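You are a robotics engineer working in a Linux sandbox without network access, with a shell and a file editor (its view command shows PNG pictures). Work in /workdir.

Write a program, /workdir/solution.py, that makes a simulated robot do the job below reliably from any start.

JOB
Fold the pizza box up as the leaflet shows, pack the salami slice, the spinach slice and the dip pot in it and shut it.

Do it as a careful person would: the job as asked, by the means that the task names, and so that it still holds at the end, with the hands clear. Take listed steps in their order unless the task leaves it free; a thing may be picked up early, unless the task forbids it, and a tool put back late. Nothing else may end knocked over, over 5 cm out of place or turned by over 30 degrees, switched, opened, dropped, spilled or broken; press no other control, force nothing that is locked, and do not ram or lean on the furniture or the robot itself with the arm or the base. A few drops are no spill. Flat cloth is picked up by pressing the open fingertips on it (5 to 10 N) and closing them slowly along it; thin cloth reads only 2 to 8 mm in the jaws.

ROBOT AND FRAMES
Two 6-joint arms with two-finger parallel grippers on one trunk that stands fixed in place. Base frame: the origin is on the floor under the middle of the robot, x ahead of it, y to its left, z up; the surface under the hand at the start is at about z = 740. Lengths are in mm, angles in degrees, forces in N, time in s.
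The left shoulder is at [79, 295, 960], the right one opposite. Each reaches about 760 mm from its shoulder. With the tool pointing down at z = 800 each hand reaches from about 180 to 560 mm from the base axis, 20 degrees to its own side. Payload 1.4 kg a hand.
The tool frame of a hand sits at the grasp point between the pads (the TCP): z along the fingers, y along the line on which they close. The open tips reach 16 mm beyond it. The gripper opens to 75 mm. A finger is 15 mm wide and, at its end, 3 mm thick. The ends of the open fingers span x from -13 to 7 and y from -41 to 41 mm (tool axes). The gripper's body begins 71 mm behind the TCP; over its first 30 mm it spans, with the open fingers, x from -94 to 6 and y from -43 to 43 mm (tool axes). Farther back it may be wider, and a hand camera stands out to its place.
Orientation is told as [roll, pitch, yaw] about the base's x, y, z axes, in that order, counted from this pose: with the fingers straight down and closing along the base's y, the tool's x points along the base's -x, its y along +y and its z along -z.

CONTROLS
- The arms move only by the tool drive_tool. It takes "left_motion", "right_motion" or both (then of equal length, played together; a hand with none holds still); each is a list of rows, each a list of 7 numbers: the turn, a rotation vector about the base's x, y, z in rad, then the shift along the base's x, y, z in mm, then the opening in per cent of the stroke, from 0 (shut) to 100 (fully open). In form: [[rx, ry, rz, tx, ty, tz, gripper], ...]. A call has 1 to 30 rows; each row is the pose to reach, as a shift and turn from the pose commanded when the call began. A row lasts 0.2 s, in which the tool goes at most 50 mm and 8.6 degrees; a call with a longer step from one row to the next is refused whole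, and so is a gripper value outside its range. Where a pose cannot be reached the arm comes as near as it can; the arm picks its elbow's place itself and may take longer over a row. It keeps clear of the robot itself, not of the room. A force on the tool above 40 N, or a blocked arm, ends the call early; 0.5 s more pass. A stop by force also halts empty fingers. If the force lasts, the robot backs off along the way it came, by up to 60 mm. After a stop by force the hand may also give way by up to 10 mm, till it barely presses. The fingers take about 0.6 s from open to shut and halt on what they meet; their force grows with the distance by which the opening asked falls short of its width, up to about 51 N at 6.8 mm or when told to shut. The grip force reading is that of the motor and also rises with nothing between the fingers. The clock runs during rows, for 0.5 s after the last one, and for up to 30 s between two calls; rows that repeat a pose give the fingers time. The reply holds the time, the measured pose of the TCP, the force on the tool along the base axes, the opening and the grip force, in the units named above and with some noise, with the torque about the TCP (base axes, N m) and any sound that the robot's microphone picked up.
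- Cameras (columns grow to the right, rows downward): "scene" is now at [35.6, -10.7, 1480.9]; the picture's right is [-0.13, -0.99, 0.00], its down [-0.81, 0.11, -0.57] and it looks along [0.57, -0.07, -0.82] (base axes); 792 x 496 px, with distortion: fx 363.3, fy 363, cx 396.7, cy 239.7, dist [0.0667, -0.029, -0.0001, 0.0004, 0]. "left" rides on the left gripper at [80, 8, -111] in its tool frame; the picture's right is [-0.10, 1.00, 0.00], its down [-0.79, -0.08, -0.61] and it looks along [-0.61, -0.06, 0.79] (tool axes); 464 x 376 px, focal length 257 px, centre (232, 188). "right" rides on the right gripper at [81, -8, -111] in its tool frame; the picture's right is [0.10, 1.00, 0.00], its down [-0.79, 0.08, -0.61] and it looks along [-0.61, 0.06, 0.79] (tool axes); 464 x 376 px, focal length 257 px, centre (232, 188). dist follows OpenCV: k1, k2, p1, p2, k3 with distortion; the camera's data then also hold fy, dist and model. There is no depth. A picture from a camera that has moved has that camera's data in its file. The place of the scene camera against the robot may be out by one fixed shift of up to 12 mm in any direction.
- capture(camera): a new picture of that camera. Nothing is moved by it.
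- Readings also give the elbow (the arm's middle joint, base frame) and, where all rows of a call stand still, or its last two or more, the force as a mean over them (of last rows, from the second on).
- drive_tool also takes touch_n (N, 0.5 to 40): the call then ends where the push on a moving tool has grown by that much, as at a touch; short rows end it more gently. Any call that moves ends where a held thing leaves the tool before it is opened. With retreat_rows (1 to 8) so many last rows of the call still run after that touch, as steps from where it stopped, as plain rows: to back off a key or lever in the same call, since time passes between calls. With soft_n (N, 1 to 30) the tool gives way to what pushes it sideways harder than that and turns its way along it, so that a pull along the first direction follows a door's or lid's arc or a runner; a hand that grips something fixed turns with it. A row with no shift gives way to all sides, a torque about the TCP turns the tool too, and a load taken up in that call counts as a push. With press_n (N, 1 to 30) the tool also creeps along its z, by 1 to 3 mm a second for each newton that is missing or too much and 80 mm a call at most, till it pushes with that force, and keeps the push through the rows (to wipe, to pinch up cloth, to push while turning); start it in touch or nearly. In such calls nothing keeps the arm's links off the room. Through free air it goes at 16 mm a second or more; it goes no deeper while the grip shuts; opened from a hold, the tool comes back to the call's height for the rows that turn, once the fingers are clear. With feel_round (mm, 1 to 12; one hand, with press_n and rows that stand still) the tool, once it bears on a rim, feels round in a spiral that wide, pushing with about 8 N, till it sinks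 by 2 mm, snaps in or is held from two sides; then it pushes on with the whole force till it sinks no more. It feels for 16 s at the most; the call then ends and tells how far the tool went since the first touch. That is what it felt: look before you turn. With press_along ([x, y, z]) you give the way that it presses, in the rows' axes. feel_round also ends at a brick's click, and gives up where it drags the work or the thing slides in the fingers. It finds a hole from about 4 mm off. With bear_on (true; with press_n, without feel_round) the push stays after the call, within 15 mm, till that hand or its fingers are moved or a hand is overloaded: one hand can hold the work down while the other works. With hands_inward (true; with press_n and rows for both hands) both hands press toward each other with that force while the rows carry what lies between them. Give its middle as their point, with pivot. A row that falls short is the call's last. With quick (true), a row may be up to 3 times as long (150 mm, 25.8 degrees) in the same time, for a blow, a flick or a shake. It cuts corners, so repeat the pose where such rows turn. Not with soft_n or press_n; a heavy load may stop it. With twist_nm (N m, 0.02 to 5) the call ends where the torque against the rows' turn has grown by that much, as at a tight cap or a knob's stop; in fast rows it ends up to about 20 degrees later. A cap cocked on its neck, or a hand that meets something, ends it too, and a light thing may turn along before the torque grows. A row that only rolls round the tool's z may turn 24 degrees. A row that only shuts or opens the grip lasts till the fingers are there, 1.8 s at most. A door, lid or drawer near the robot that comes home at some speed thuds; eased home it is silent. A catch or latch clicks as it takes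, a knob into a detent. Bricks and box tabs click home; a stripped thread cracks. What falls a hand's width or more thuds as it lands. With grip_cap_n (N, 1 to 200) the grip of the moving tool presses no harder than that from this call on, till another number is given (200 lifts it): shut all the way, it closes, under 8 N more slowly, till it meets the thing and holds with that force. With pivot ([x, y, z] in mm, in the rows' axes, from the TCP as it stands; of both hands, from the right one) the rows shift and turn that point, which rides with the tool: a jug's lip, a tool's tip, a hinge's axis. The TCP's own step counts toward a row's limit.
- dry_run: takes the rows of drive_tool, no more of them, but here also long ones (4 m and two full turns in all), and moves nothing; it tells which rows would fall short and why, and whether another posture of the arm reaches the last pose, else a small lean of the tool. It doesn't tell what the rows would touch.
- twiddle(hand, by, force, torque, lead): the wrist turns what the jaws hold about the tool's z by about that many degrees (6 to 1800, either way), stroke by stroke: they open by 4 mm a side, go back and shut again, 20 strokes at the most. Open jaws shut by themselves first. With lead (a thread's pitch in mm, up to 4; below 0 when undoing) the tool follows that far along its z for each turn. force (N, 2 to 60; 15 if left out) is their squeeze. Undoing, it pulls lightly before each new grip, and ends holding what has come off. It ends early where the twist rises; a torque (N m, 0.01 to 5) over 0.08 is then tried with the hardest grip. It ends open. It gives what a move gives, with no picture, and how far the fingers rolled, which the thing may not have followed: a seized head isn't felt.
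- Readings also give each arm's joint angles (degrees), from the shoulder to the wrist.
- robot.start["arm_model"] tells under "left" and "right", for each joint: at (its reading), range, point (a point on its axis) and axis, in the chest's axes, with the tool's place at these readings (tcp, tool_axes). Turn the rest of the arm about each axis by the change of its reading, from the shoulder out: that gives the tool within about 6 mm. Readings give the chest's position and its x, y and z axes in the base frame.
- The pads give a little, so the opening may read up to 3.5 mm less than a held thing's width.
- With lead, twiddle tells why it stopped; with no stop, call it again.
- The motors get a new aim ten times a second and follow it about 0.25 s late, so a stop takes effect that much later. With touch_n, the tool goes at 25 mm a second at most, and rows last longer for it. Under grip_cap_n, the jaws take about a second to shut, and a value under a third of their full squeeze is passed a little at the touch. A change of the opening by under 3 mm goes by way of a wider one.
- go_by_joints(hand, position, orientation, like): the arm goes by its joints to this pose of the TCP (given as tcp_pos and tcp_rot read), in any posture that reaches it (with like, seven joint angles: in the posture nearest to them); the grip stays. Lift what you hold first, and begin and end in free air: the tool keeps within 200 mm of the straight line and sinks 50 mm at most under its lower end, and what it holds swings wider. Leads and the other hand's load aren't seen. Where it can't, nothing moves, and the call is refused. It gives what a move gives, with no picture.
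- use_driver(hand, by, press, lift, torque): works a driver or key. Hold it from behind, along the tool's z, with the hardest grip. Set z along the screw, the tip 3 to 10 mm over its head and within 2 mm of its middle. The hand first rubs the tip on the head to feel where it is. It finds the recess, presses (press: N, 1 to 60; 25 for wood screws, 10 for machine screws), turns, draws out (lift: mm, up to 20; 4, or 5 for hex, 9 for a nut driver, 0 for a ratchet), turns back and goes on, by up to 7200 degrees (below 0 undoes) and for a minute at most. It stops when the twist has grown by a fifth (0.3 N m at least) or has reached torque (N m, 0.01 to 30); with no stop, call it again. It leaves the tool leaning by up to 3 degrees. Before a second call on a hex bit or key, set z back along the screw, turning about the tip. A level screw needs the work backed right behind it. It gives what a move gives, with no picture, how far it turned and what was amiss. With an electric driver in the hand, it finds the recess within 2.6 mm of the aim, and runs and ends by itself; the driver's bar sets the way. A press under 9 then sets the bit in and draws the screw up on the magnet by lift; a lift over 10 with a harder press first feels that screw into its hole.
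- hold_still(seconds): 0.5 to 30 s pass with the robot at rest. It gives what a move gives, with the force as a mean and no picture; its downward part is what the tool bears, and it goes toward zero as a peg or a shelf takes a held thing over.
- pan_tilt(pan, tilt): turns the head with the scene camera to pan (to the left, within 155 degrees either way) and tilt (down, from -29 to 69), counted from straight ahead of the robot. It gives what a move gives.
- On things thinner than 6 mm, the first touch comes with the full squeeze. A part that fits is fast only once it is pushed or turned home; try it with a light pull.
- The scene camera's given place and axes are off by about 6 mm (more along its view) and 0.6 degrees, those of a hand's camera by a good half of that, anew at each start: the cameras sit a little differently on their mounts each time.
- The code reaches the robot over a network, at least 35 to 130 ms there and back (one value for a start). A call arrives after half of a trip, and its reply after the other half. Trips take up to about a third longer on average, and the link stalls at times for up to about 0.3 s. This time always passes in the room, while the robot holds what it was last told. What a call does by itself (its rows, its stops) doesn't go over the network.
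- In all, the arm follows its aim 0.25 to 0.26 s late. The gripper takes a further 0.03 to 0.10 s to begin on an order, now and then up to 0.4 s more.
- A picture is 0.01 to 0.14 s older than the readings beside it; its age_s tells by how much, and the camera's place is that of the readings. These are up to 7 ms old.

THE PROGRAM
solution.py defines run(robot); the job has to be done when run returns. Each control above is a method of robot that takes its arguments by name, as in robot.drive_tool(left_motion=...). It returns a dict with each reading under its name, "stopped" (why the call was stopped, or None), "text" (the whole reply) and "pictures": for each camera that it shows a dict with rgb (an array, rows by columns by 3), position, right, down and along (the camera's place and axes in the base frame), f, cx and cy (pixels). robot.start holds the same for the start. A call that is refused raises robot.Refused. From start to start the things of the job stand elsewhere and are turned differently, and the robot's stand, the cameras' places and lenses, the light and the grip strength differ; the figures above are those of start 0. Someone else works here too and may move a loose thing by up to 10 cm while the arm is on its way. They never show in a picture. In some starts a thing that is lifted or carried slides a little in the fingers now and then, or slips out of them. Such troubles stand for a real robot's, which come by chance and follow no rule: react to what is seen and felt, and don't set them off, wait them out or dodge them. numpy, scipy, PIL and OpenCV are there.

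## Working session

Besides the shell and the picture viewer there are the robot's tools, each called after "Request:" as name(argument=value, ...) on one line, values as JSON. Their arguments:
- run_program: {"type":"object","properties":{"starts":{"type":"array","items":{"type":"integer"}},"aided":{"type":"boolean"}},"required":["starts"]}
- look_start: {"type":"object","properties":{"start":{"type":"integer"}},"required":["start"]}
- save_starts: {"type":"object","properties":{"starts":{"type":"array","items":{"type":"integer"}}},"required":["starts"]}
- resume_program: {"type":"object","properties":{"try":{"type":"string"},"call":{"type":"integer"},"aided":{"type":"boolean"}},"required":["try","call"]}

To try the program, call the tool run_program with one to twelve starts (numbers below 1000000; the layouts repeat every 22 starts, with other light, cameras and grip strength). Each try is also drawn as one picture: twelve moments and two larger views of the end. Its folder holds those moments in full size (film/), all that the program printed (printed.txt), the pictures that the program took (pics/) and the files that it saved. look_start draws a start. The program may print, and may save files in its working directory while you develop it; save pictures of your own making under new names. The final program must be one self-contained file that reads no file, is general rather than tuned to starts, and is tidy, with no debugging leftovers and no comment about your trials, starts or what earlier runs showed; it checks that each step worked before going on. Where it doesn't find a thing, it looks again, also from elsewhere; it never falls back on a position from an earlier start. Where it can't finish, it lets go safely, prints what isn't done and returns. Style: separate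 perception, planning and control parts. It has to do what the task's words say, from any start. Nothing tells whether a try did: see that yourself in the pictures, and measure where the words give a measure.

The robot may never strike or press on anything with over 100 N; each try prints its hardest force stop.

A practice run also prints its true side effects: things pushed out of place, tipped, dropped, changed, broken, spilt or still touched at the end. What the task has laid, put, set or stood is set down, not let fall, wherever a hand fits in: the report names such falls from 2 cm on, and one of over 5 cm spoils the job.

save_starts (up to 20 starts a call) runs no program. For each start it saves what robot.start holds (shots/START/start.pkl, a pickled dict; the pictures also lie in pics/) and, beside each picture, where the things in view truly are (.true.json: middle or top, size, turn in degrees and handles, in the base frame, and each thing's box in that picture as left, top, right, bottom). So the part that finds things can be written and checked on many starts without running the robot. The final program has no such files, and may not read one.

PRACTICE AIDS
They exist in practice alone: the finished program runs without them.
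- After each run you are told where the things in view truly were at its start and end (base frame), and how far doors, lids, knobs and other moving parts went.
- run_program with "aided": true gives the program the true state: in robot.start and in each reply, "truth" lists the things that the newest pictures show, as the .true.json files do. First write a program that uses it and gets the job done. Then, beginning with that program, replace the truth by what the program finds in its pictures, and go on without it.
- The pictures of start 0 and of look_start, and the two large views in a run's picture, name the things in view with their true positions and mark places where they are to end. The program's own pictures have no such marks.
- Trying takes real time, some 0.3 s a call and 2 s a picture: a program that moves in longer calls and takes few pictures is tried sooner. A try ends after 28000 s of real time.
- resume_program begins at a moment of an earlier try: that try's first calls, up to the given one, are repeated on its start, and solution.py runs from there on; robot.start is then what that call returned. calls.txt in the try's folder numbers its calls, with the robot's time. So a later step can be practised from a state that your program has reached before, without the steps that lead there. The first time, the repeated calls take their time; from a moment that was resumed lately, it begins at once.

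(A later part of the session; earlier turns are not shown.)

```bash
cd /workdir; wc -l src/*.py; cat src/c_plan.py
```

```text
   348 src/a_geom.py
   422 src/b_see.py
   779 src/c_plan.py
   232 src/d_ctrl.py
   384 src/e_job.py
  2165 total


# =====================================================================================
# Planning
# =====================================================================================

@dataclass
class Key:
    """A moment of a hand's way: where a fingertip is (finger -1 or 1 along the tool's y,
    0 for the middle), the tool's axes, the gap, the force that this tip exerts,
    and by how much the jaws are told to close beyond the gap."""
    point: np.ndarray
    axes: np.ndarray
    gap: float
    force: np.ndarray = field(default_factory=NOWHERE.copy)
    finger: int = 0
    squeeze: float = 0.0

    def tip(self):
        return pose(self.axes, self.point - self.axes[:, 1] * self.finger * self.gap / 2)

    def placed(self, where):
        axes = where[:3, :3]
        return replace(self, point=carry(where, self.point), axes=axes @ self.axes, force=axes @ self.force)

    def moved(self, by, **changes):
        return replace(self, point=self.point + by, **changes)

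    def but(self, **changes):
        return replace(self, **changes)

    def idle(self, above=0.0):
        return self.moved(above * UP, force=NOWHERE)

    def outline(self):
        return [self]

    def touchdown(self):
        """Comes down softly before the force builds up."""
        return [self.idle(2), self.idle(-2), self.idle(-3), *(self.but(force=self.force * t) for t in (0.25, 0.55, 1))]


class Flap:
    """How one hand folds up a panel whose neighbour lies flat on the table, in the box frame.

    The inner fingertip pins the neighbour down like the point of a compass. The outer finger takes
    the panel's edge along as the jaws close and the hand leans over. `slide` picks the place along
    the crease, `facing` the side of the camera and `tilt` a slant along the crease."""

    def __init__(self, name, facing, tilt, slide, lean=40.0):
        panel = PANELS[name]
        self.out, self.axis, self.length = panel.out, panel.axis, panel.length
        self.origin = panel.crease + slide * self.axis
        self.upright = frame(-UP * cosd(tilt) - facing * self.axis * sind(tilt), facing * self.axis)
        self.inner = -int(np.sign(self.upright[:, 1] @ self.out))
        self.stiff = name.endswith("side")
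        self.lean, self.press = lean, 18.0

    def key(self, inset, lean, gap, down=0.0, inward=0.0, squeeze=0.0):
        """The inner tip on the card, `inset` inside the crease."""
        point = self.origin - inset * self.out + (CARD / 2 + 3 * sind(max(lean, 0))) * UP
        return Key(point, turn(self.axis, lean) @ self.upright, gap, -down * UP - inward * self.out, self.inner, squeeze)

    def hover(self):
        return self.key(18, 0, STROKE).moved(85 * UP)

    def straddle(self):
        """The inner tip by the crease and the outer tip on the table beyond the flat panel's edge."""
        return self.key(6, -4, self.length + 11)

    def crimp(self):
        """Stages, each with its grip force, that squeeze the flat panel's edge and lift it by friction."""
        def keys(*leans):
            return [self.key(1, lean, self.length, 17, np.interp(lean, [-3, -1, 15, 30], [0, 3, 3, 0]), STROKE)
                    for lean in leans]

        press = self.straddle().but(force=-17 * UP).touchdown()
        rise = keys(7, 9, 11, 13, 16, *np.arange(20, self.lean + 1, 4))
        stages = [press, keys(*[-3] * 5), keys(-1), keys(1), keys(3, 5), rise]
        return list(zip(stages, (8, 8, 17, 18, 21, 23) if self.stiff else (8, 8, 14, 14, 11, 11)))

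    def reach(self, angle):
        """The jaws astride the panel that rests at `angle`."""
        return self.key(min(44, STROKE - 5 - self.length * cosd(angle)), -2, STROKE)

    def stroke(self, first, last):
        """Takes the panel from its rest on to `last`, or as far as it goes before its edge would have to slip."""
        inset = min(44, STROKE - 5 - self.length * cosd(first)) - 2
        by_edge, by_face, lean, depth = [], [], -2.0, None
        for angle in np.linspace(first, last, int((last - first) / 6) + 2):
            across, rise = inset + self.length * cosd(angle), self.length * sind(angle) - CARD
            depth = depth or rise * cosd(lean) - across * sind(lean)
            rolling = atand(rise, across) - np.degrees(np.arcsin(min(depth / np.hypot(across, rise), 1)))
            if rolling > self.lean + 1 and angle < self.lean + 62:
                break
            lean = min(max(lean, rolling, (angle - 80) / 40 * self.lean), self.lean)
            gap = across * cosd(lean) + rise * sind(lean) - 2
            if gap < 1:
                break
            if angle > lean + 90:
                gap = (inset * sind(angle) + CARD * cosd(angle)) / sind(angle - lean)
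            squeeze = np.interp(angle, [50, 70, 110], [14, 8, 1.5])
            (by_edge if angle < 105 else by_face).append(self.key(inset, lean, gap, self.press, 0, squeeze))
        touch = self.reach(first).but(force=-self.press * UP).touchdown()
        return [(touch + by_edge[:1] * 3 + by_edge, 9 if self.stiff else 7)] + [(by_face, 18)] * bool(by_face)

    def release(self, stroke):
        """Lets the panel spring back while the inner tip still holds the box."""
        last = stroke[-1]
        inset = (self.origin - last.point) @ self.out
        wide = min(inset + self.length + 8, STROKE)
        keys = [self.key(inset, *stage) for stage in np.linspace([self.lean, last.gap + 5, -last.force[2]], [0, wide, 8], 9)]
        return keys + [keys[-1].idle(), keys[-1].idle(15), keys[-1].idle(60), self.hover()]

    def outline(self):
        stroke = self.stroke(60, 160)[-1][0]
        return [self.hover(), self.straddle().but(force=-17 * UP), self.key(44, 0, STROKE, self.press),
                self.key(1, self.lean, self.length, 17), self.key(18, self.lean, 60, self.press, 3), stroke[2], stroke[-1]]


class Roll(Flap):
    """Pushes the front wall up by the inner wall's raised edge, rolls that over the ears and pinches the two."""

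    LATCHED = {"front wall": 89.5, "wall top": 79, "inner wall": 100,
               "left side": 89, "right side": 89, "left front ear": 90, "right front ear": 90}
    PINCHED = {**LATCHED, "wall top": 58, "inner wall": 121}

    def __init__(self, facing, tilt, slide, rest):
        super().__init__("front wall", facing, tilt, slide)
        wall, top, inner = (rest[name] for name in ("front wall", "wall top", "inner wall"))
        if top + inner < 65:
            self.come = [self.at(-122, 70, -24, 0), self.at(-120, 8, -24, 0)]
            self.up = [self.at(-116, 0, -24, 0, 0, -1), self.at(-102, 0, -24, 0, 2, 0)]
            self.up += [self.under(angle, top + inner) for angle in np.linspace(0, 78, 14)]
            self.over = [self.upon(bend) for bend in np.linspace(38, 140, 14)]
            last = self.over[-1]
            tip = np.array([(self.origin - last.point) @ self.out, last.point[2] - CARD / 2])
            for t in np.linspace(0, 1, 9)[1:]:
                place = tip + ([8.5, 17] - tip) * [t, min(1, 1.5 * t)]
                self.over.append(self.at(*place, 0, last.gap + (10 - last.gap) * t, last.force[1] * (1 - t), -7))
        else:
            touch = self.behind(wall, 12, -20, STROKE)
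            self.come = [touch.moved(12 * self.out + 55 * UP), touch.moved(12 * self.out)]
            self.up = [touch, *sweep(self.behind, [(wall, 12, -20, STROKE, 0, 0), (90, 12, -20, STROKE, 6, 0)], 8)]
            self.over = sweep(self.behind, [(90, 12, -20, STROKE, 6, 0), (90, 12, -20, 42, 6, 0), (90, 14, -5, 40, 6, 5),
                                            (90, 24, 0, 34, 5, 10), (90, 34, 0, 20, 3, 10)])
        self.leave = [self.astride(12, 9), *(self.astride(14, gap) for gap in (24, 40, 56, 70, 70, 70)), self.astride(80, 70)]

    @staticmethod
    def way(angle):
        return np.array([-cosd(angle), sind(angle)])

    def section(self, wall, top, inner, along):
        """The inset and height of a point on the inner wall."""
        return 49 * self.way(wall) + 7 * self.way(wall + top) + along * self.way(wall + top + inner)

    def at(self, inset, height, lean, gap, inward=0.0, upward=0.0):
        return self.key(inset, lean, gap, -upward, inward).but(point=self.origin - inset * self.out + height * UP)

    def under(self, wall, raised):
        """Shut fingers push the rising walls on by the inner wall's edge."""
        lean = np.interp(wall, [30, 78], [-24, -15])
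        edge = self.section(wall, min(wall, 6), max(raised, 16 + min(wall, 14)), 47)
        return self.at(*(edge - 11 * self.way(90 + lean) - 7 * self.way(180 + lean)), lean, 0,
                       np.interp(wall, [0, 40, 78], [5, 3.5, 3]), np.interp(wall, [0, 15, 70], [0, 1.5, 0]))

    def upon(self, bend):
        """The inner fingertip bends the inner wall down and keeps the front wall upright by friction."""
        top = np.interp(bend, [38, 74, 180], [7, 16, 90])
        tip = self.section(84, top, bend - top, 37) - np.interp(bend, [35, 90], [4, 1.5]) * self.way(174 + bend)
        lever = tip - self.section(84, top, 0, 0)
        torques = [280, np.interp(bend - top, [16, 46, 140], [0, 240, 420])]
        force = np.linalg.solve([[tip[1], -tip[0]], [lever[1], -lever[0]]], torques)
        gap = max(0, tip[0] + np.interp(bend, [35, 100], [-25, 24]))
        return self.at(*tip, np.interp(bend, [35, 100], [-15, 0]), gap, *force)

    def behind(self, wall, below, lean, gap, inward=0.0, down=0.0):
        """The outer finger against the top of a front wall that has sprung back, its tip that far below it."""
        tip = 49 * self.way(wall) + 2 * self.way(wall - 90) - below * self.way(90 + lean)
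        return self.at(*tip, lean, gap, inward, -down).but(finger=-self.inner)

    def astride(self, height, gap, inward=0.0, upward=0.0):
        return self.at(3.5, height, 0, gap, inward, upward).but(finger=0)

    def seat(self, gap, height):
        """From a pinch of that width and height, the jaws ease off, slide down the two walls and close again."""
        wide, low = np.clip(max(gap + 6, height - 15), 16, 30), max(12, height - 22)
        return [*(self.astride(low + above, wide, 3, -10) for above in (16, 12, 8, 4, 0, 0, 0, 0)),
                *[self.astride(low, 9, 1, -6)] * 6]

    def outline(self):
        return [self.come[0], *self.up[::5], *self.over[4::4], self.leave[-1], self.seat(0, 0)[-1]]


def pointing(heading, tilt, roll):
    """Tool axes: fingers down, slanted by `tilt` toward `heading`; at no roll the camera trails."""
    return turn(UP, heading) @ turn(Y, -tilt) @ np.diag([-1.0, 1, -1]) @ turn(UP, roll)


class Ear:
    """The hand pinches an ear from above and turns about its crease, which keeps the side wall steady."""

    RADIUS, HEIGHT, SIDE = 33.0, 29.0, 84.0

    def __init__(self, name, facing, tilt, first, last):
        self.first, self.last = first, last
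        sx, sy = np.sign(PANELS[name].crease[:2])
        self.root = pose(turn(Y, sx * (90 - self.SIDE)), [91.5 * sx, 93.5 * sy, CARD / 2])
        self.sense, self.ahead = sx * sy, sy * Y
        self.upright = frame(self.ahead * sind(tilt) - UP * cosd(tilt), facing * self.ahead)
        self.radius = self.RADIUS + 4 * facing

    def key(self, angle, gap=None):
        key = Key(self.radius * self.ahead + self.HEIGHT * UP, self.upright, gap or CARD, squeeze=0 if gap else STROKE)
        return key.placed(self.root @ pose(turn(UP, self.sense * angle), NOWHERE))

    def hover(self):
        return self.key(self.first, 36).idle(50)

    def reach(self):
        return [self.key(self.first, gap) for gap in (36, 36, 24, 12)]

    def fold(self, first, last):
        return [self.key(angle) for angle in np.linspace(first, last, int(abs(last - first) / 7) + 2)]

    def leave(self):
        """Goes back with the ear to about its rest before opening."""
        rest = 0.66 * (self.last - 16)
        keys = [self.key(rest, gap) for gap in (8, 16, 24, 32, 32)]
        return self.fold(self.last, rest + 4) + keys + [keys[-1].idle(50)]

    def outline(self):
        return [self.hover(), *self.fold(self.first, self.last)[:-1:4], self.key(self.last), self.leave()[-1]]


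def sweep(key, stations, steps=4):
    """Keys made from values that run evenly from station to station."""
    return [key(*values) for a, b in zip(stations, stations[1:]) for values in np.linspace(a, b, steps + 1)[1:]]


def backward(angle):
    """The direction that rises by `angle` from the way in which the flat lid lies."""
    return cosd(angle) * Y + sind(angle) * UP


def lid_crease(wall):
    return PANELS["back wall"].crease + 49 * backward(wall)


class Raise:
    """Shut fingers wedge under the lid's end, run down the lid to its crease and push the stiff back wall up."""

    def __init__(self, facing, tilt, slide, swing):
        self.upright, self.slide, self.swing = Flap("back wall", facing, tilt, 0).upright, slide, turn(UP, swing)
        behind = self.key(0, 0, 222, -7, -42)
        self.come = [behind.idle(60), behind]
        self.lift = sweep(self.key, [(0, 0, 215, -2, -42, 0, 0), (0, 0, 187, -1, -42, 0, 2), (0, 12, 186, 1, -42, 0, 2),
                                     (0, 30, 168, 3, -42, 0, 0), (0, 45, 150, 3, -48, 0, 0), (0, 65, 130, 3, -52, 0, 0),
                                     (0, 86, 120, 3, -52, 1, 0), (0, 62, 110, 3, -52, 0, 0),
                                     (0, 62, 9, 3, -52, 1, 0)])
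        self.push = sweep(self.key, [(0, 62, 9, 3, -52, 5), (25, 50, 9, 3, -52, 8), (55, 45, 7, 3, -52, 9), (84, 42, 3, 3, -35, 9)])
        self.leave = sweep(self.key, [(84, 42, 3, 3, -35, 3), (35, 40, 5, 3, -52, 0)])
        self.leave += [self.leave[-1].moved(by) for by in ([0, 30, -15], [0, 90, 0], [0, 130, 90])]

    def key(self, wall, lid, along, off, lean, push=0.0, forward=0.0):
        """The fingertips `along` the lid from its crease and `off` its middle plane."""
        outward, aside = backward(wall + lid - 90), self.slide * ramp(along, 20, 110) * X
        return Key(lid_crease(wall) + along * backward(wall + lid) + off * outward + aside,
                   self.swing @ turn(X, lean) @ self.upright, 0, -push * outward - forward * Y)

    def outline(self):
        return [*self.come, *self.lift[11::4], *self.push[3::4], self.leave[-1]]


class Shut:
    """The fingers' slanted edges push the back wall upright and roll onto its top, where they keep it by friction.
    Once the lid is low its wings keep the wall up, and the hand goes on to press the lid home."""

    UPRIGHT = {"back wall": 90, "lid": 57, "left back ear": 90, "right back ear": 90}
    TUCKED = 166.0

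    def __init__(self, tilt, overhang):
        self.tilt = tilt
        near = self.key(34, 42, 0, 0, 6)
        self.hover = near.moved([0, overhang + 45, 25])
        self.push = [near.moved([0, overhang + 20, 5]), near]
        self.push += sweep(self.key, [(36, 42, 0, 0), (65, 48, 4, 1), (90, 56, 7, 1), (90, 76, 7, 4), (90, 90, 6, 8), (90, 90, 3.5, 12)])
< truncated lines 295-545 >
...or hand in HANDS]
    return [option for option in options if not len(walls) or hand_room(option.hand, option.keys, walls).min() > 4]


def flap_task(box, name):
    stiff = name.endswith("side")
    slides = [0] if name == "inner wall" else (-50, 0, 50) if stiff else (-25, 0, 25)
    moves = [(Flap(name, facing, tilt, slide, lean), abs(tilt) * 0.4 + abs(slide) * 0.05 + (40 - lean) * 0.4)
             for facing in (1, -1) for tilt in (-16, -8, 0, 8, 16) for slide in slides for lean in (40, 30)[:2 - stiff]]
    panel = PANELS[name]
    beyond = [panel.crease + (panel.length + 3) * panel.out + slide * panel.axis for slide in slides]
    return Task(options_for(moves, standing(box.folded({name: 0}))), cloud_of(box), needs=np.vstack([BEARING, beyond]))


def ear_task(box, name, last):
    """Where no hand can turn far enough at once, a part of the fold will do for a start."""
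    first = box.angles[name]
    ends = [(last, 0)] + [(end, 12 - end / 20) for end in (75, 110) if end > 2 * first + 40]
    moves = [(Ear(name, facing, tilt, first, end), abs(tilt) * 0.2 + cost)
             for facing in (1, -1) for tilt in range(-30, 31, 10) for end, cost in ends]
    holds = floor_holds(12, (-45, 0, 45), *(box.folded({name: angle}) for angle in (0, 90, last)))
    return Task(options_for(moves), cloud_of(box), [(holds, slice(None))])


def roll_task(box):
    moves = [(Roll(facing, tilt, slide, box.angles), abs(tilt) * 0.15 + abs(slide) * 0.03)
             for facing in (1, -1) for tilt in range(-20, 21, 10) for slide in (-35, 0, 35)]
    holds = floor_holds(16, (15, 40, 65), box, box.folded({"front wall": 84, "wall top": 30, "inner wall": 66}))
    axes = [pointing(heading, tilt, roll) for heading in range(0, 360, 30) for tilt in (8, 16, 24) for roll in range(-180, 180, 15)]
    presses = [Key(np.array([x, -91, 54.0]), each, 0, -25 * UP) for x in (-72, -55, 55, 72) for each in axes if abs(each[0, 0]) < 0.6]
    return Task(options_for(moves), cloud_of(box), [(holds, slice(None)), (presses, slice(-1, None))],
                np.vstack([BEARING, [(-35, -210, 0), (35, -210, 0)]]))


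def raise_task(box):
    moves = [(Raise(*way), np.abs(way) @ [0, 0.2, 0.03, 0.1])
             for way in grid((1, -1), range(-20, 21, 10), (-45, 0, 45), (-20, 0, 20))]
    stages = [box.folded({"back wall": wall, "lid": lid}) for wall, lid in ((0, 0), (0, 20), (0, 45), (88, 28))]
    return Task(options_for(moves), cloud_of(*stages), [(floor_holds(17, (-40, -20, 0), stages[-1]), slice(None))])


def shut_task(box):
    """A lid whose flap is in already needs only be pressed home."""
    if box.angles["back wall"] + box.angles["lid"] >= Shut.TUCKED:
        presses = [(Key(np.array([0, -50, 52.0]), pointing(heading, tilt, roll), 0, -3 * UP), tilt * 0.1)
                   for heading in range(0, 360, 60) for tilt in (10, 30) for roll in (-60, 60)]
        return Task(options_for(presses), cloud_of(box), needs=BEARING[:4] * 1.4)
    overhang = np.interp(box.angles["back wall"] + box.angles["lid"], [45, 60, 90], [125, 72, 0])
    moves = [(Shut(tilt, overhang), abs(tilt) * 0.2) for tilt in range(-30, 31, 10)]
    tucks = [Tuck(facing, tilt, slide) for facing in (1, -1) for tilt in range(-30, 31, 10) for slide in (-48, 48)]
    return Task(options_for(moves), cloud_of(box), [(tucks, slice(-3, None))], BEARING[:4] * 1.4)


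def best_hold(room, hand, holds, where, others):
    """The best of the other hand's holds, and its margin."""
    stages = list(zip(*(hold.outline() for hold in holds)))
    margins = np.min([room.margins(hand, keys, where, others) for keys in stages], 0)
    margins = np.minimum(margins, room.margins(hand, [key.idle(70) for key in stages[0]], where))
    best = np.argmax(np.minimum(margins, AMPLE + 2) - [5 * np.hypot(*key.axes[:2, 2]) for key in stages[0]])
    return holds[best], margins[best]


def choose(room, task, where):
    """The best option for the box as it lies, with the other hand's holds."""
    options = [replace(option, margin=room.rate(option.hand, option.keys, where[None])[0]) for option in task.options]
    options.sort(key=Option.score, reverse=True)
    best, lid = replace(options[0], margin=-np.inf), obstacles_of(carry(where, task.cloud[task.cloud[:, 2] > 110]))
    for option in options[:10 if task.helps else 80]:
        if option.score() > best.score() and option.margin > 0:
            arm = ARMS[option.hand]
            for holds, part in task.helps:
                swept = obstacles_of(bulk(arm, *postures(arm, option.keys[part], where)), arm.radii)
                hold, margin = best_hold(room, other_hand(option.hand), holds, where, np.vstack([swept, lid]))
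                option.holds, option.margin = (*option.holds, hold), min(option.margin, margin)
            if task.check:
                option.margin = min(option.margin, task.check(option, where))
            best = max(best, option, key=Option.score)
    return best


def slide_path(start, goal):
    return np.array([between(start, goal, share) for share in np.linspace(0, 1, 9)])


def find_station(room, box, task, later):
    """A place for the box at which the task can be done well, and if possible the later ones too."""
    def ratings(task, places):
        return np.max([option.score(room.rate(option.hand, option.keys, places)) for option in task.options], 0)

    places = on_table(*grid(np.arange(210, 600, 20), np.arange(-260, 380, 20), np.arange(0, 360, 10)).T)
    moves = invert(box.where) @ places
    effort = np.hypot(moves[:, 0, 3], moves[:, 1, 3]) / 150 + np.abs(yaw_of(moves)) / 40
    effort += 6 * ramp((places[:, :3, 1] * unit(room.things["board"][0][:3, 3] - places[:, :3, 3])).sum(1), -0.3, 0.5)
    near = np.argsort(effort)[:11000]
    space = room.space(task.cloud[::4], task.needs, places[near])
    free = np.nonzero(space > min(12, np.sort(space)[-60]))[0][:700]
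    places, scores = places[near[free]], np.minimum(space[free], 30) / 6 - effort[near[free]]
    scores += ratings(task, places)
    best = np.argsort(-scores)[:150]
    places, scores = places[best], scores[best]
    for other, weight in zip(later, (0.12, 0.05)):
        scores += weight * (ratings(other, places) - 30 * (room.space(other.cloud[::4], other.needs, places) < 8))
    found = []
    while len(found) < 12 and scores.max() > -100:
        place = places[scores.argmax()]
        way = room.space(box.cloud(), BEARING[:4] / 2, slide_path(box.where, place))
        if way.min() > min(way[0], 0) - 3:
            found.append((choose(room, task, place).margin, place))
            if found[-1][0] > GOOD + 3:
                break
        offsets = invert(place) @ places
        scores[scores.argmax()] = -np.inf
        scores -= 3 * (np.hypot(offsets[:, 0, 3], offsets[:, 1, 3]) + 2 * np.abs(yaw_of(offsets)) < 50)
    return max(found, key=lambda pair: pair[0], default=(-np.inf, None))


def plan_slide(room, box, goal):
    """A hand, its hold on the box, and as much of the way to the goal as it can take the box.
    The jaws pinch a side that stands, or else two spread fingertips press on the floor."""
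    path = slide_path(box.where, goal)
    cloud, keys = box.cloud(), []
    for side in ("left side", "right side"):
        if box.angles[side] > 70:
            flaps = [Flap(side, facing, tilt, slide) for facing in (1, -1) for tilt in range(-24, 25, 12) for slide in (-40, 0, 40)]
            slant = turn(PANELS[side].axis, box.angles[side] - 90)
            keys += clear_of(cloud[cloud[:, 2] > 66], [Key(flap.origin + slant @ (30 * UP), slant @ flap.upright, 24, squeeze=STROKE)
                                                       for flap in flaps])
    keys = keys or clear_of(standing(box), [
        Key(spot, pointing(heading, tilt, 0), 60, -10 * UP) for spot in grid((-45, 0, 45), (-45, 0, 45), [CARD])
        for heading in range(0, 360, 20) for tilt in (-15, 0, 15, 30)])
    choices = []
    for hand in HANDS:
        margins = np.minimum(room.margins(hand, keys, path), room.margins(hand, [key.idle(70) for key in keys], path))
        margins = np.minimum.accumulate(margins)
        for key, column in zip(keys, margins.T):
            count = int((column > GOOD).sum())
            choices.append((8 * count + min(column[count - 1], AMPLE) - 8 * np.hypot(*key.axes[:2, 2]), count, hand, key))
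    _, count, hand, key = max(choices, key=lambda choice: choice[0])
    return hand, key, path[:count]


class Carry:
    """A food is gripped across its width, carried level just over the wall and set down in its place in the box."""

    SLOTS = {"dip pot": [(0, -54)], "slice": [(-43, 29), (43, 29)]}
    LIFT = 78.0

    def __init__(self, size, grasp, slot):
        self.grasp, self.slot, self.down = grasp, slot, grasp.placed(slot)
        self.wide = grasp.but(gap=STROKE, squeeze=0)
        self.open = self.down.but(gap=size[0] + 8, squeeze=0)
        self.load = carry(invert(grasp.tip()), grid([-0.5, 0.5], np.linspace(-0.5, 0.5, 5), [0, 1]) * size)

    def outline(self):
        return [self.open, self.open.idle(self.LIFT)]

    def way(self, hand, food, box):
        """From over the food to over its place, turning only about the vertical."""
        arm, first, last = ARMS[hand], self.grasp.placed(food), self.down.idle(self.LIFT).placed(box)
        first, keys = first.idle(last.point[2] - first.point[2]), []
        for tip in arm.forward(np.linspace(arm.joints(first.tip()), arm.joints(last.tip()), 14)):
            spin = tip[:3, :3] @ first.axes.T
            yaw = atand(spin[1, 0] - spin[0, 1], spin[0, 0] + spin[1, 1])
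            keys.append(first.but(point=np.r_[tip[:2, 3], last.point[2]], axes=turn(UP, yaw) @ first.axes))
        return keys

    def margin(self, room, hand, food, box, walls):
        """The margin from the grip to the end of the way, with the box's walls and lid about."""
        way, walls = self.way(hand, food, box), obstacles_of(carry(box, walls))
        load = clearance(carry(np.array([key.tip() for key in way]), self.load), 0, walls[walls[:, 2] > TABLE + self.LIFT])
        return min(room.margins(hand, [self.wide.placed(food), *way], np.eye(4), walls).min(), load.min() / 2)


def grasps_of(name):
    """Ways to grip a food, in its own frame, and their costs. At a far slant the camera may need the fingers raised."""
    headings, shorts = (range(0, 360, 15), (0, 6)) if name == "dip pot" else ((0, 180), (-15, 0, 15, 30))
    ways = grid(headings, (-24, -12, 0, 10, 20, 28, 35, 41, 46, 51), (0, -5, 5, -10, 10), shorts, (0, 5))
    heights = np.interp(np.abs(ways[:, 1]), [0, 46], [3, 6]) + 28 * np.abs(sind(ways[:, 2])) + ways[:, 4]
    low = heights + 25 * np.abs(sind(ways[:, 2])) < FOODS[name][2] - 7.5
    grasps = [Key(np.array([-short, 0, height]), turn(X, lean) @ pointing(0, tilt, 0), FOODS[name][0], squeeze=STROKE)
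              .placed(pose(turn(UP, 90 + heading), NOWHERE)) for (heading, tilt, lean, short, _), height in zip(ways[low], heights[low])]
    return grasps, np.abs(ways[low]) @ [0, 0.08, 0.3, 0.12, 0.3]


def pack_task(room, box, name, packed):
    """Grips that reach a food where it lies, each with the free places in the box at which the hand fits."""
    (where, size), round_, walls, about_it = room.things[name], name == "dip pot", standing(box), room.around(name)
    slots = Carry.SLOTS[name if round_ else "slice"]
    for other in packed.keys() - {"dip pot"}:
        slots = [max(slots, key=lambda slot: np.hypot(*(packed[other][:2, 3] - slot)))]
    (grasps, costs), options = grasps_of(name), []
    for hand in HANDS:
        margins = np.min([about_it.margins(hand, [grasp.idle(above).but(gap=STROKE) for grasp in grasps], where)
                          for above in (0, 60)], 0)
        scores = Option(hand, None, [], costs).score(margins)
        for index in np.argsort(-scores)[:6 if round_ else 16]:
            for slot, yaw in itertools.product(slots, range(0, 360, 20 if round_ else 180)):
                move = Carry(size, grasps[index], pose(turn(UP, yaw), [*slot, CARD]))
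                if margins[index] > GOOD and hand_room(hand, [move.open.idle(above) for above in (0, 30, 60)], walls, 2).min() > 0:
                    options.append(Option(hand, move, move.outline(), AMPLE - scores[index]))
    return Task(options, cloud_of(box), needs=BEARING[:4] * 1.4,
                check=lambda option, place: option.move.margin(about_it, option.hand, where, place, walls))


def remoteness(point):
    return min(np.linalg.norm((point - arm.base)[:2]) for arm in ARMS.values())


def plan_drag(room, name, obstacles):
    """A hand and the keys by which its two fingertips draw the board a little nearer, with a far food on it."""
    board, food = room.things["board"][0], room.things[name][0][:3, 3]
    by = 38 * unit(min((arm.base - food for arm in ARMS.values()), key=np.linalg.norm) * [1, 1, 0])
    keys = [Key(carry(board, spot), pointing(*way, 0), 56, -10 * UP) for spot in grid((-30, 0, 30), range(-80, 81, 20), [BOARD[2]])
            for way in grid(range(-90, 91, 15), (0, 15, 25, 35, 43))]
    choices, about_it = [], room.around("board")
    for hand in HANDS:
        margins = about_it.margins(hand, keys, shift(np.array([NOWHERE, 50 * UP, by, by + 50 * UP])), obstacles).min(0)
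        choices += [(min(margin, AMPLE) - 8 * key.axes[2, 2], margin, hand, key) for key, margin in zip(keys, margins)]
    _, margin, hand, key = max(choices, key=lambda choice: choice[0])
    pull = [key.moved(share * by, force=key.force + 5 * unit(by)) for share in (*np.linspace(0, 1, 9), 1, 1)]
    return hand, [key.idle(50), key.idle(8), *key.touchdown(), *pull, *(pull[-1].idle(up) for up in (0, 4, 50))] * int(margin > ENOUGH)


def viewpoint(room, target, earlier, postures_now, obstacles):
    """A hand and its joint angles for a look at a point from afar, from another direction than the earlier looks."""
    ray = unit([-0.36, 0, 0.93])
    keys = [Key(target - axes @ (distance * ray + [80, 0, -127]), axes, STROKE) for distance in (290, 350)
            for heading in range(0, 360, 30) for tilt in (5, 20, 35) for roll in range(0, 360, 30)
            for axes in [pointing(heading, tilt, roll)] if (axes @ ray)[2] < -0.6]
    rays = np.array([key.axes @ ray for key in keys])
    scores = -rays[:, 2] * (5 if earlier else 25)
    for view in earlier:
        scores -= 30 * ramp(rays @ unit(target - view.camera[:3, 3]), cosd(45), 1)
    behind = target + rays * (TABLE - target[2] - 40) / rays[:, 2:]
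    scores -= 8 * ramp(carry(invert(room.leaflet), behind)[:, 1], -80, 0)
    choices = []
    for hand in postures_now:
        q, aim, gaps = postures(ARMS[hand], keys, np.eye(4))
        margins = room.margin(ARMS[hand], q, aim, gaps, obstacles[hand])
        total = scores + 5 * np.minimum(margins, 8) - np.abs(q - postures_now[hand]).max(-1) / 20
        choices.append((total.max(), hand, q[total.argmax()]))
    return max(choices, key=lambda choice: choice[0])[1:]
```

```bash
cd /workdir; cat src/a_geom.py
```

```text
"""Folds a pizza box from its flat blank, packs two slices and a dip pot in it and shuts it.

Parts: geometry and models, perception, planning, control, and the job itself.
Lengths are in mm, angles in degrees, forces in N. Poses are 4 x 4 matrices.
The box frame lies on the table under the middle of the box's floor:
x to the box's right, y toward the lid, z up.
"""
import contextlib
import copy
import itertools
import re
from dataclasses import dataclass, field, replace

import cv2
import numpy as np
from scipy.optimize import least_squares
from scipy.spatial.distance import cdist
from scipy.spatial.transform import Rotation

# =====================================================================================
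# Geometry and models
# =====================================================================================

X, Y, UP = np.eye(3)
NOWHERE = np.zeros(3)
HANDS = ("left", "right")
TABLE = 740.0


def sind(angle):
    return np.sin(np.radians(angle))


def cosd(angle):
    return np.cos(np.radians(angle))


def atand(rise, run):
    return np.degrees(np.arctan2(rise, run))


def unit(vector):
    vector = np.asarray(vector, float)
    return vector / np.linalg.norm(vector, axis=-1, keepdims=True)


def turn(axis, angle):
    """Rotation matrix about an axis; an array of angles gives an array of matrices."""
    cross = np.cross(np.eye(3), unit(axis))
    angle = np.asarray(angle, float)[..., None, None]
    return np.eye(3) + sind(angle) * cross + (1 - cosd(angle)) * (cross @ cross)


def from_vector(degrees):
    return Rotation.from_rotvec(degrees, degrees=True).as_matrix()


def to_vector(matrix):
    return Rotation.from_matrix(matrix).as_rotvec(degrees=True)


def frame(z, x):
    """Axes with the given z, and x as near as may be to the given one."""
    z, x = unit(z), np.asarray(x, float)
    x = unit(x - z * (x @ z))
    return np.column_stack([x, np.cross(z, x), z])


def pose(axes, place):
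    axes, place = np.asarray(axes), np.asarray(place)
    result = np.zeros(np.broadcast_shapes(axes.shape[:-2], place.shape[:-1]) + (4, 4))
    result[..., :3, :3], result[..., :3, 3], result[..., 3, 3] = axes, place, 1
    return result


def shift(vector):
    return pose(np.eye(3), vector)


def about(point, axes):
    """A turn about a point."""
    return pose(axes, point - axes @ point)


def on_table(x, y, yaw, height=0.0):
    return pose(turn(UP, yaw), np.stack(np.broadcast_arrays(x, y, TABLE + height), -1))


def yaw_of(matrix):
    return atand(matrix[..., 1, 0], matrix[..., 0, 0])


def carry(where, points):
    """Points given in a frame, in the axes in which that frame is given."""
    place = where[..., :3, 3]
    return np.asarray(points, float) @ np.swapaxes(where[..., :3, :3], -1, -2) + (
        place if where.ndim == 2 else place[..., None, :])


def grid(*ranges):
    return np.stack(np.meshgrid(*ranges, indexing="ij"), -1).reshape(-1, len(ranges)).astype(float)


def apart(first, second):
    """The distance and the angle between two poses."""
    return np.linalg.norm([(second - first)[:3, 3], to_vector(second[:3, :3] @ first[:3, :3].T)], axis=1)


def between(first, second, share):
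    spin = to_vector(second[:3, :3] @ first[:3, :3].T)
    return pose(from_vector(share * spin) @ first[:3, :3], (first + share * (second - first))[:3, 3])


invert = np.linalg.inv
STROKE = 75.0
TIP = shift([0, 0, 16.0])


def other_hand(hand):
    return HANDS[hand == "left"]


def hand_balls(side):
    """Balls that cover a hand: x, y, z from between the fingertips, radius, share of the gap in y."""
    finger = [(0, 1, -8, 6), (-9, 3, -26, 9), (-4, 6, -50, 11), (-30, 6, -50, 13),
              (-6, 11, -74, 14), (-40, 11, -72, 14), (-78, 11, -76, 15)]
    balls = [(x, s * y, z, r, s / 2) for x, y, z, r in finger for s in (-1, 1)]
    balls += [(x, y, -96, 14, 0) for x in (-84, -44, -5) for y in (-29, 0, 29)]
    balls += [(-44, 0, z, 32, 0) for z in (-128, -160, -192)]
    balls += [(88, 8 * side, -133, 20, 0), (25, 3 * side, -137, 9, 0), (52, 5 * side, -137, 9, 0)]
    return np.array(balls, float)


class Arm:
    """One arm's kinematics. Poses are those of the point between the fingertips."""

    LOW = np.array([-148, -88, 28, -88, 2, -118.0])
    HIGH = np.array([173, 118, 175, 88, 178, 118.0])
    STIFFNESS = np.radians([80, 80, 80, 10, 10, 10.0]) * 1000
    UPPER, FORE, BEND, WRIST = 264.0, 252.24, 13.76, 74.1
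    HAND = np.array([43.9, 0, 182.3])
    WEIGHT_AT = np.array([[-44, 0, -130.0]])
    ERROR_SPREADS = np.array([0.45, 0.4, 0.5, 2.7, 1.6, 1.6, 2, 1.5, 1.5, 0.25, 0.2, 0.25, 0.3, 0.3, 0.3])
    STAND_SHIFTS = np.array([[5.1, 1, 4.6, 4, -0.9, -0.3], [1.4, 1.4, -0.2, 0, -2, 0.7], [-1.7, -1.6, -0.2, -0.4, 0.5, 0.1]])

    def __init__(self, name):
        self.name = name
        self.side = 1.0 if name == "left" else -1.0
        self.base = np.array([60, 300 * self.side, 960.0])
        self.offsets, self.flex, self.stand = np.zeros(6), np.zeros(6), shift(self.base)
        self.shape = hand_balls(self.side)
        self.radii = np.r_[self.shape[:, 3], 33, 33, 30, [37] * 9, 50, [38] * 4]

    def calibrate(self, errors):
        """Takes in how the real arm differs from what its motors tell: six joint offsets, a shift
        and a tilt of its stand (the shift goes with the offsets), and the wrist's sag."""
        self.offsets = errors[:6]
        moved = self.STAND_SHIFTS @ self.offsets * [1, self.side, 1] + errors[6:9] - 2.4 * UP
        self.stand = pose(turn(Y, errors[9] - 1.07), self.base + moved)
        self.flex = np.array([0, 0.13, 0.12, 0.65 + errors[10], 1.1 + errors[11], 0]) / 100

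    def chain(self, q):
        """The tip's pose, and a point on each joint's axis and that axis, at joint angles q."""
        q, s = np.asarray(q, float), self.side
        swing = self.stand[:3, :3] @ turn(UP, -s * q[..., 0])
        upper, fore, wrist = (swing @ turn(Y, q[..., 1:k].sum(-1)) for k in (2, 3, 4))
        hand = wrist @ turn(X, -s * (q[..., 4] - 90)) @ turn(UP, -s * q[..., 5])
        shoulder = self.stand[:3, 3] + 20 * swing[..., 0]
        elbow = shoulder + self.UPPER * upper[..., 2]
        pitch = elbow + fore @ np.array([-60, 0, 245.0])
        yaw = pitch + self.WRIST * wrist[..., 2]
        points = np.stack([self.stand[:3, 3] + 0 * shoulder, shoulder, elbow, pitch, yaw, yaw], -2)
        axes = np.stack([-s * swing[..., 2], *[swing[..., 1]] * 3, -s * wrist[..., 0], -s * hand[..., 2]], -2)
        return pose(hand, yaw + hand @ self.HAND), points, axes

    def forward(self, q):
        return self.chain(q)[0]

    def joints(self, tip):
        """Joint angles for a tip pose; beyond reach the elbow comes out below its range."""
        tip = invert(self.stand) @ tip
        s, axes = self.side, tip[..., :3, :3]
        centre = tip[..., :3, 3] - axes @ self.HAND
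        swing = atand(centre[..., 1], centre[..., 0])
        axes = turn(UP, -swing) @ axes
        pitch = atand(axes[..., 0, 2], axes[..., 2, 2]) % 360
        lean = np.degrees(np.arcsin(np.clip(axes[..., 1, 2], -1, 1)))
        axes = turn(X, lean) @ turn(Y, -pitch) @ axes
        roll = atand(axes[..., 1, 0], axes[..., 0, 0])
        out = np.hypot(centre[..., 0], centre[..., 1]) - 20 - self.WRIST * sind(pitch)
        rise = centre[..., 2] - self.WRIST * cosd(pitch)
        stretch = (out ** 2 + rise ** 2 - self.UPPER ** 2 - self.FORE ** 2) / (2 * self.UPPER * self.FORE)
        bend = np.degrees(np.arccos(np.clip(stretch, -1, 1)))
        lift = atand(out, rise) - atand(self.FORE * sind(bend), self.UPPER + self.FORE * cosd(bend))
        elbow = bend + self.BEND - 40 * np.maximum(stretch - 1, 0)
        return np.stack([-s * swing, lift, elbow, pitch - lift - elbow, 90 + s * lean, -s * roll], -1)

    def slack(self, q):
        """Degrees left to the nearest end of a joint's range."""
        return np.minimum(q - self.LOW, self.HIGH - q).min(-1)

    def aim(self, q, force=NOWHERE, point=NOWHERE):
        """The angles to ask of the motors so that the soft joints stand at q and exert a force at a point."""
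        tip, points, axes = self.chain(q)
        sag = -self.flex * np.cross(axes, carry(tip, self.WEIGHT_AT) - points)[..., 2]
        levers = np.cross(axes, point[..., None, :] - points)
        return q - self.offsets - sag + (levers * force[..., None, :]).sum(-1) / self.STIFFNESS

    def from_motors(self, angles):
        q = angles + self.offsets
        return q + angles - self.aim(q)

    def balls(self, q, gap):
        """Middles of the balls (of size self.radii) that cover the hand and the arm."""
        tip, points, axes = self.chain(q)
        local = self.shape[:, :3] + np.asarray(gap, float)[..., None, None] * self.shape[:, 4:] * Y
        hand = local @ np.swapaxes(tip[..., :3, :3], -1, -2) + tip[..., None, :3, 3]
        shoulder, elbow, pitch, yaw = (points[..., k, :] for k in (1, 2, 3, 4))
        rest = [yaw + self.side * d * axes[..., 4, :] for d in (45, 75, 0)]
        rest += [pitch + d * axes[..., 3, :] for d in (-12, 12)]
        rest += [pitch + t * (elbow - pitch) for t in np.linspace(0.13, 1, 8)]
        rest += [elbow + t * (shoulder - elbow) for t in (0.14, 0.28, 0.41, 0.53)]
        return np.concatenate([hand, np.stack(rest, -2)], -2)


ARMS = {name: Arm(name) for name in HANDS}
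IDEAL_ARMS = {name: Arm(name) for name in HANDS}
BEAM = np.array([[-65, -430, 798], [160, 430, 893.0]])
CARD = 3.0
BOARD = np.array([140, 250, 10.0])
FOODS = {"salami slice": np.array([50, 112, 20.0]), "spinach slice": np.array([50, 112, 20.0]),
         "dip pot": np.array([51, 51, 24.0])}
LEAFLET_FACE = turn(X, -20) @ UP


class Panel:
    """A convex panel of the flat blank: its crease's middle, the way out from it, and its outline."""

    def __init__(self, parent, crease, out, outline):
        self.parent = parent
        self.crease, self.out = np.array([*crease, CARD / 2]), np.array([*out, 0.0])
        self.axis = np.cross(self.out, UP)
        self.corners = np.array([(x, y, CARD / 2) for x, y in outline])
        self.length = ((self.corners - self.crease) @ self.out).max()
        edges = np.roll(self.corners, -1, 0) - self.corners
        self.middles = self.corners + edges / 2
        self.normals = np.vstack([unit(np.cross(edges, UP)), UP, -UP])
        self.levels = np.r_[(self.normals[:-2] * self.corners).sum(1), CARD, 0]
        self.cut = np.zeros(len(self.levels), bool)
        counts = (np.linalg.norm(edges, axis=1) / 4).astype(int)
        edge = np.repeat(np.arange(len(edges)), counts)
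        shares = np.concatenate([(np.arange(count) + 0.5) / count for count in counts])
        self.rim, self.rim_way = self.corners[edge] + shares[:, None] * edges[edge], unit(edges[edge])
        inner = self.corners.mean(0) + grid(*[np.arange(-60, 61, 30)] * 2, [0])
        self.spots = np.vstack([self.rim[::3], inner[self.outside(inner) < 0]])

    def outside(self, points):
        """About how far points lie outside the panel."""
        return (points @ self.normals.T - self.levels).max(-1)

    def meet(self, eye, rays):
        """How far along each ray it meets the panel, and on which of its faces."""
        speeds = self.normals @ rays.T + 1e-9
        depths = (self.levels - self.normals @ eye)[:, None] / speeds
        entries = np.where(speeds < 0, depths, -np.inf)
        entry = entries.max(0)
        hit = (entry > 0) & (entry < np.where(speeds > 0, depths, np.inf).min(0))
        return np.where(hit, entry, np.inf), entries.argmax(0)


def blank():
    def whole(*half):
        return [*half, *((-x, y) for x, y in half[::-1])]

    panels = {
        "floor": Panel("", (0, 0), (1, 0), whole((91.5, -96.5), (91.5, 96.5))),
        "front wall": Panel("floor", (0, -96.5), (0, -1), whole((93, -145.5), (93, -96.5))),
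        "wall top": Panel("front wall", (0, -145.5), (0, -1), whole((89, -152.5), (89, -145.5))),
        "inner wall": Panel("wall top", (0, -152.5), (0, -1), whole((86, -199.5), (89, -152.5))),
        "back wall": Panel("floor", (0, 96.5), (0, 1), whole((91.5, 96.5), (91.5, 145.5))),
        "lid": Panel("back wall", (0, 145.5), (0, 1), whole((87, 145.5), (87, 329))),
        "lid flap": Panel("lid", (0, 329), (0, 1), whole((82, 329), (71, 369))),
    }
    for name, s in (("right", 1), ("left", -1)):
        def mirror(*points):
            return [(s * x, y) for x, y in points][::s]

        side = name + " side"
        panels[side] = Panel("floor", (s * 91.5, 0), (s, 0), mirror(
            (91.5, -93.5), (141, -93.5), (141, 93.5), (91.5, 93.5)))
        panels[name + " front ear"] = Panel(side, (s * 116, -93.5), (0, -1), mirror(
            (94, -93.5), (94, -153.5), (128, -153.5), (139.3, -133), (139.3, -93.5)))
        panels[name + " back ear"] = Panel(side, (s * 116, 93.5), (0, 1), mirror(
            (94, 93.5), (139.3, 93.5), (139.3, 128), (128, 148.5), (94, 148.5)))
        panels[name + " lid wing"] = Panel("lid", (s * 87, 250), (s, 0), mirror(
            (87, 148), (100, 154), (112, 167), (121, 181), (128, 196), (128, 308), (87, 322)))
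        panels[name + " tab"] = Panel("inner wall", (s * 50, -199.5), (0, -1), mirror(
            (33, -199.5), (33, -202.3), (68, -202.3), (68, -199.5)))
    for name, panel in panels.items():
        joined = [other for key, other in panels.items() if other.parent == name or key == panel.parent]
        beyond = panel.middles + 0.4 * panel.normals[:-2]
        panel.cut[:-2] = np.min([other.outside(beyond) for other in joined], 0) > 0
    return panels


PANELS = blank()


@dataclass
class Box:
    """Where the box lies and how far each crease is folded."""
    where: np.ndarray
    angles: dict = field(default_factory=lambda: dict.fromkeys(PANELS, 0.0))

    def folded(self, angles):
        return Box(self.where, {**self.angles, **angles})

    def sprung(self, names, share):
        return self.folded({name: share * self.angles[name] for name in names})

    def frames(self):
        """For each panel, the move from its place in the flat blank to its place in the box frame."""
        frames = {"": np.eye(4)}
        for name, panel in PANELS.items():
            frames[name] = frames[panel.parent]
            if self.angles[name]:
                frames[name] = frames[name] @ about(panel.crease, turn(panel.axis, self.angles[name]))
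        del frames[""]
        return frames

    def cloud(self, names=PANELS):
        """Points on panels, in the box frame."""
        frames = self.frames()
        return np.vstack([carry(frames[name], PANELS[name].spots) for name in names])

    def meet(self, eye, rays, names=PANELS):
        """How far along each ray (box frame) it meets the box, and how white that looks there:
        1 on a lit face, 0.5 on one in shadow, 0 on a brown cut edge."""
        frames = self.frames()
        nearest, white = np.full(len(rays), np.inf), np.zeros(len(rays))
        for name in names:
            panel, axes = PANELS[name], frames[name][:3, :3]
            depth, face = panel.meet(carry(invert(frames[name]), eye), rays @ axes)
            low = eye[2] + np.minimum(depth, 1e4) * rays[:, 2] < 10
            lit = (panel.normals @ axes[2])[face] > np.where(low, 0.5, -0.2)
            white = np.where(depth < nearest, ~panel.cut[face] * (0.5 + 0.5 * lit), white)
            nearest = np.minimum(depth, nearest)
        return nearest, white
```

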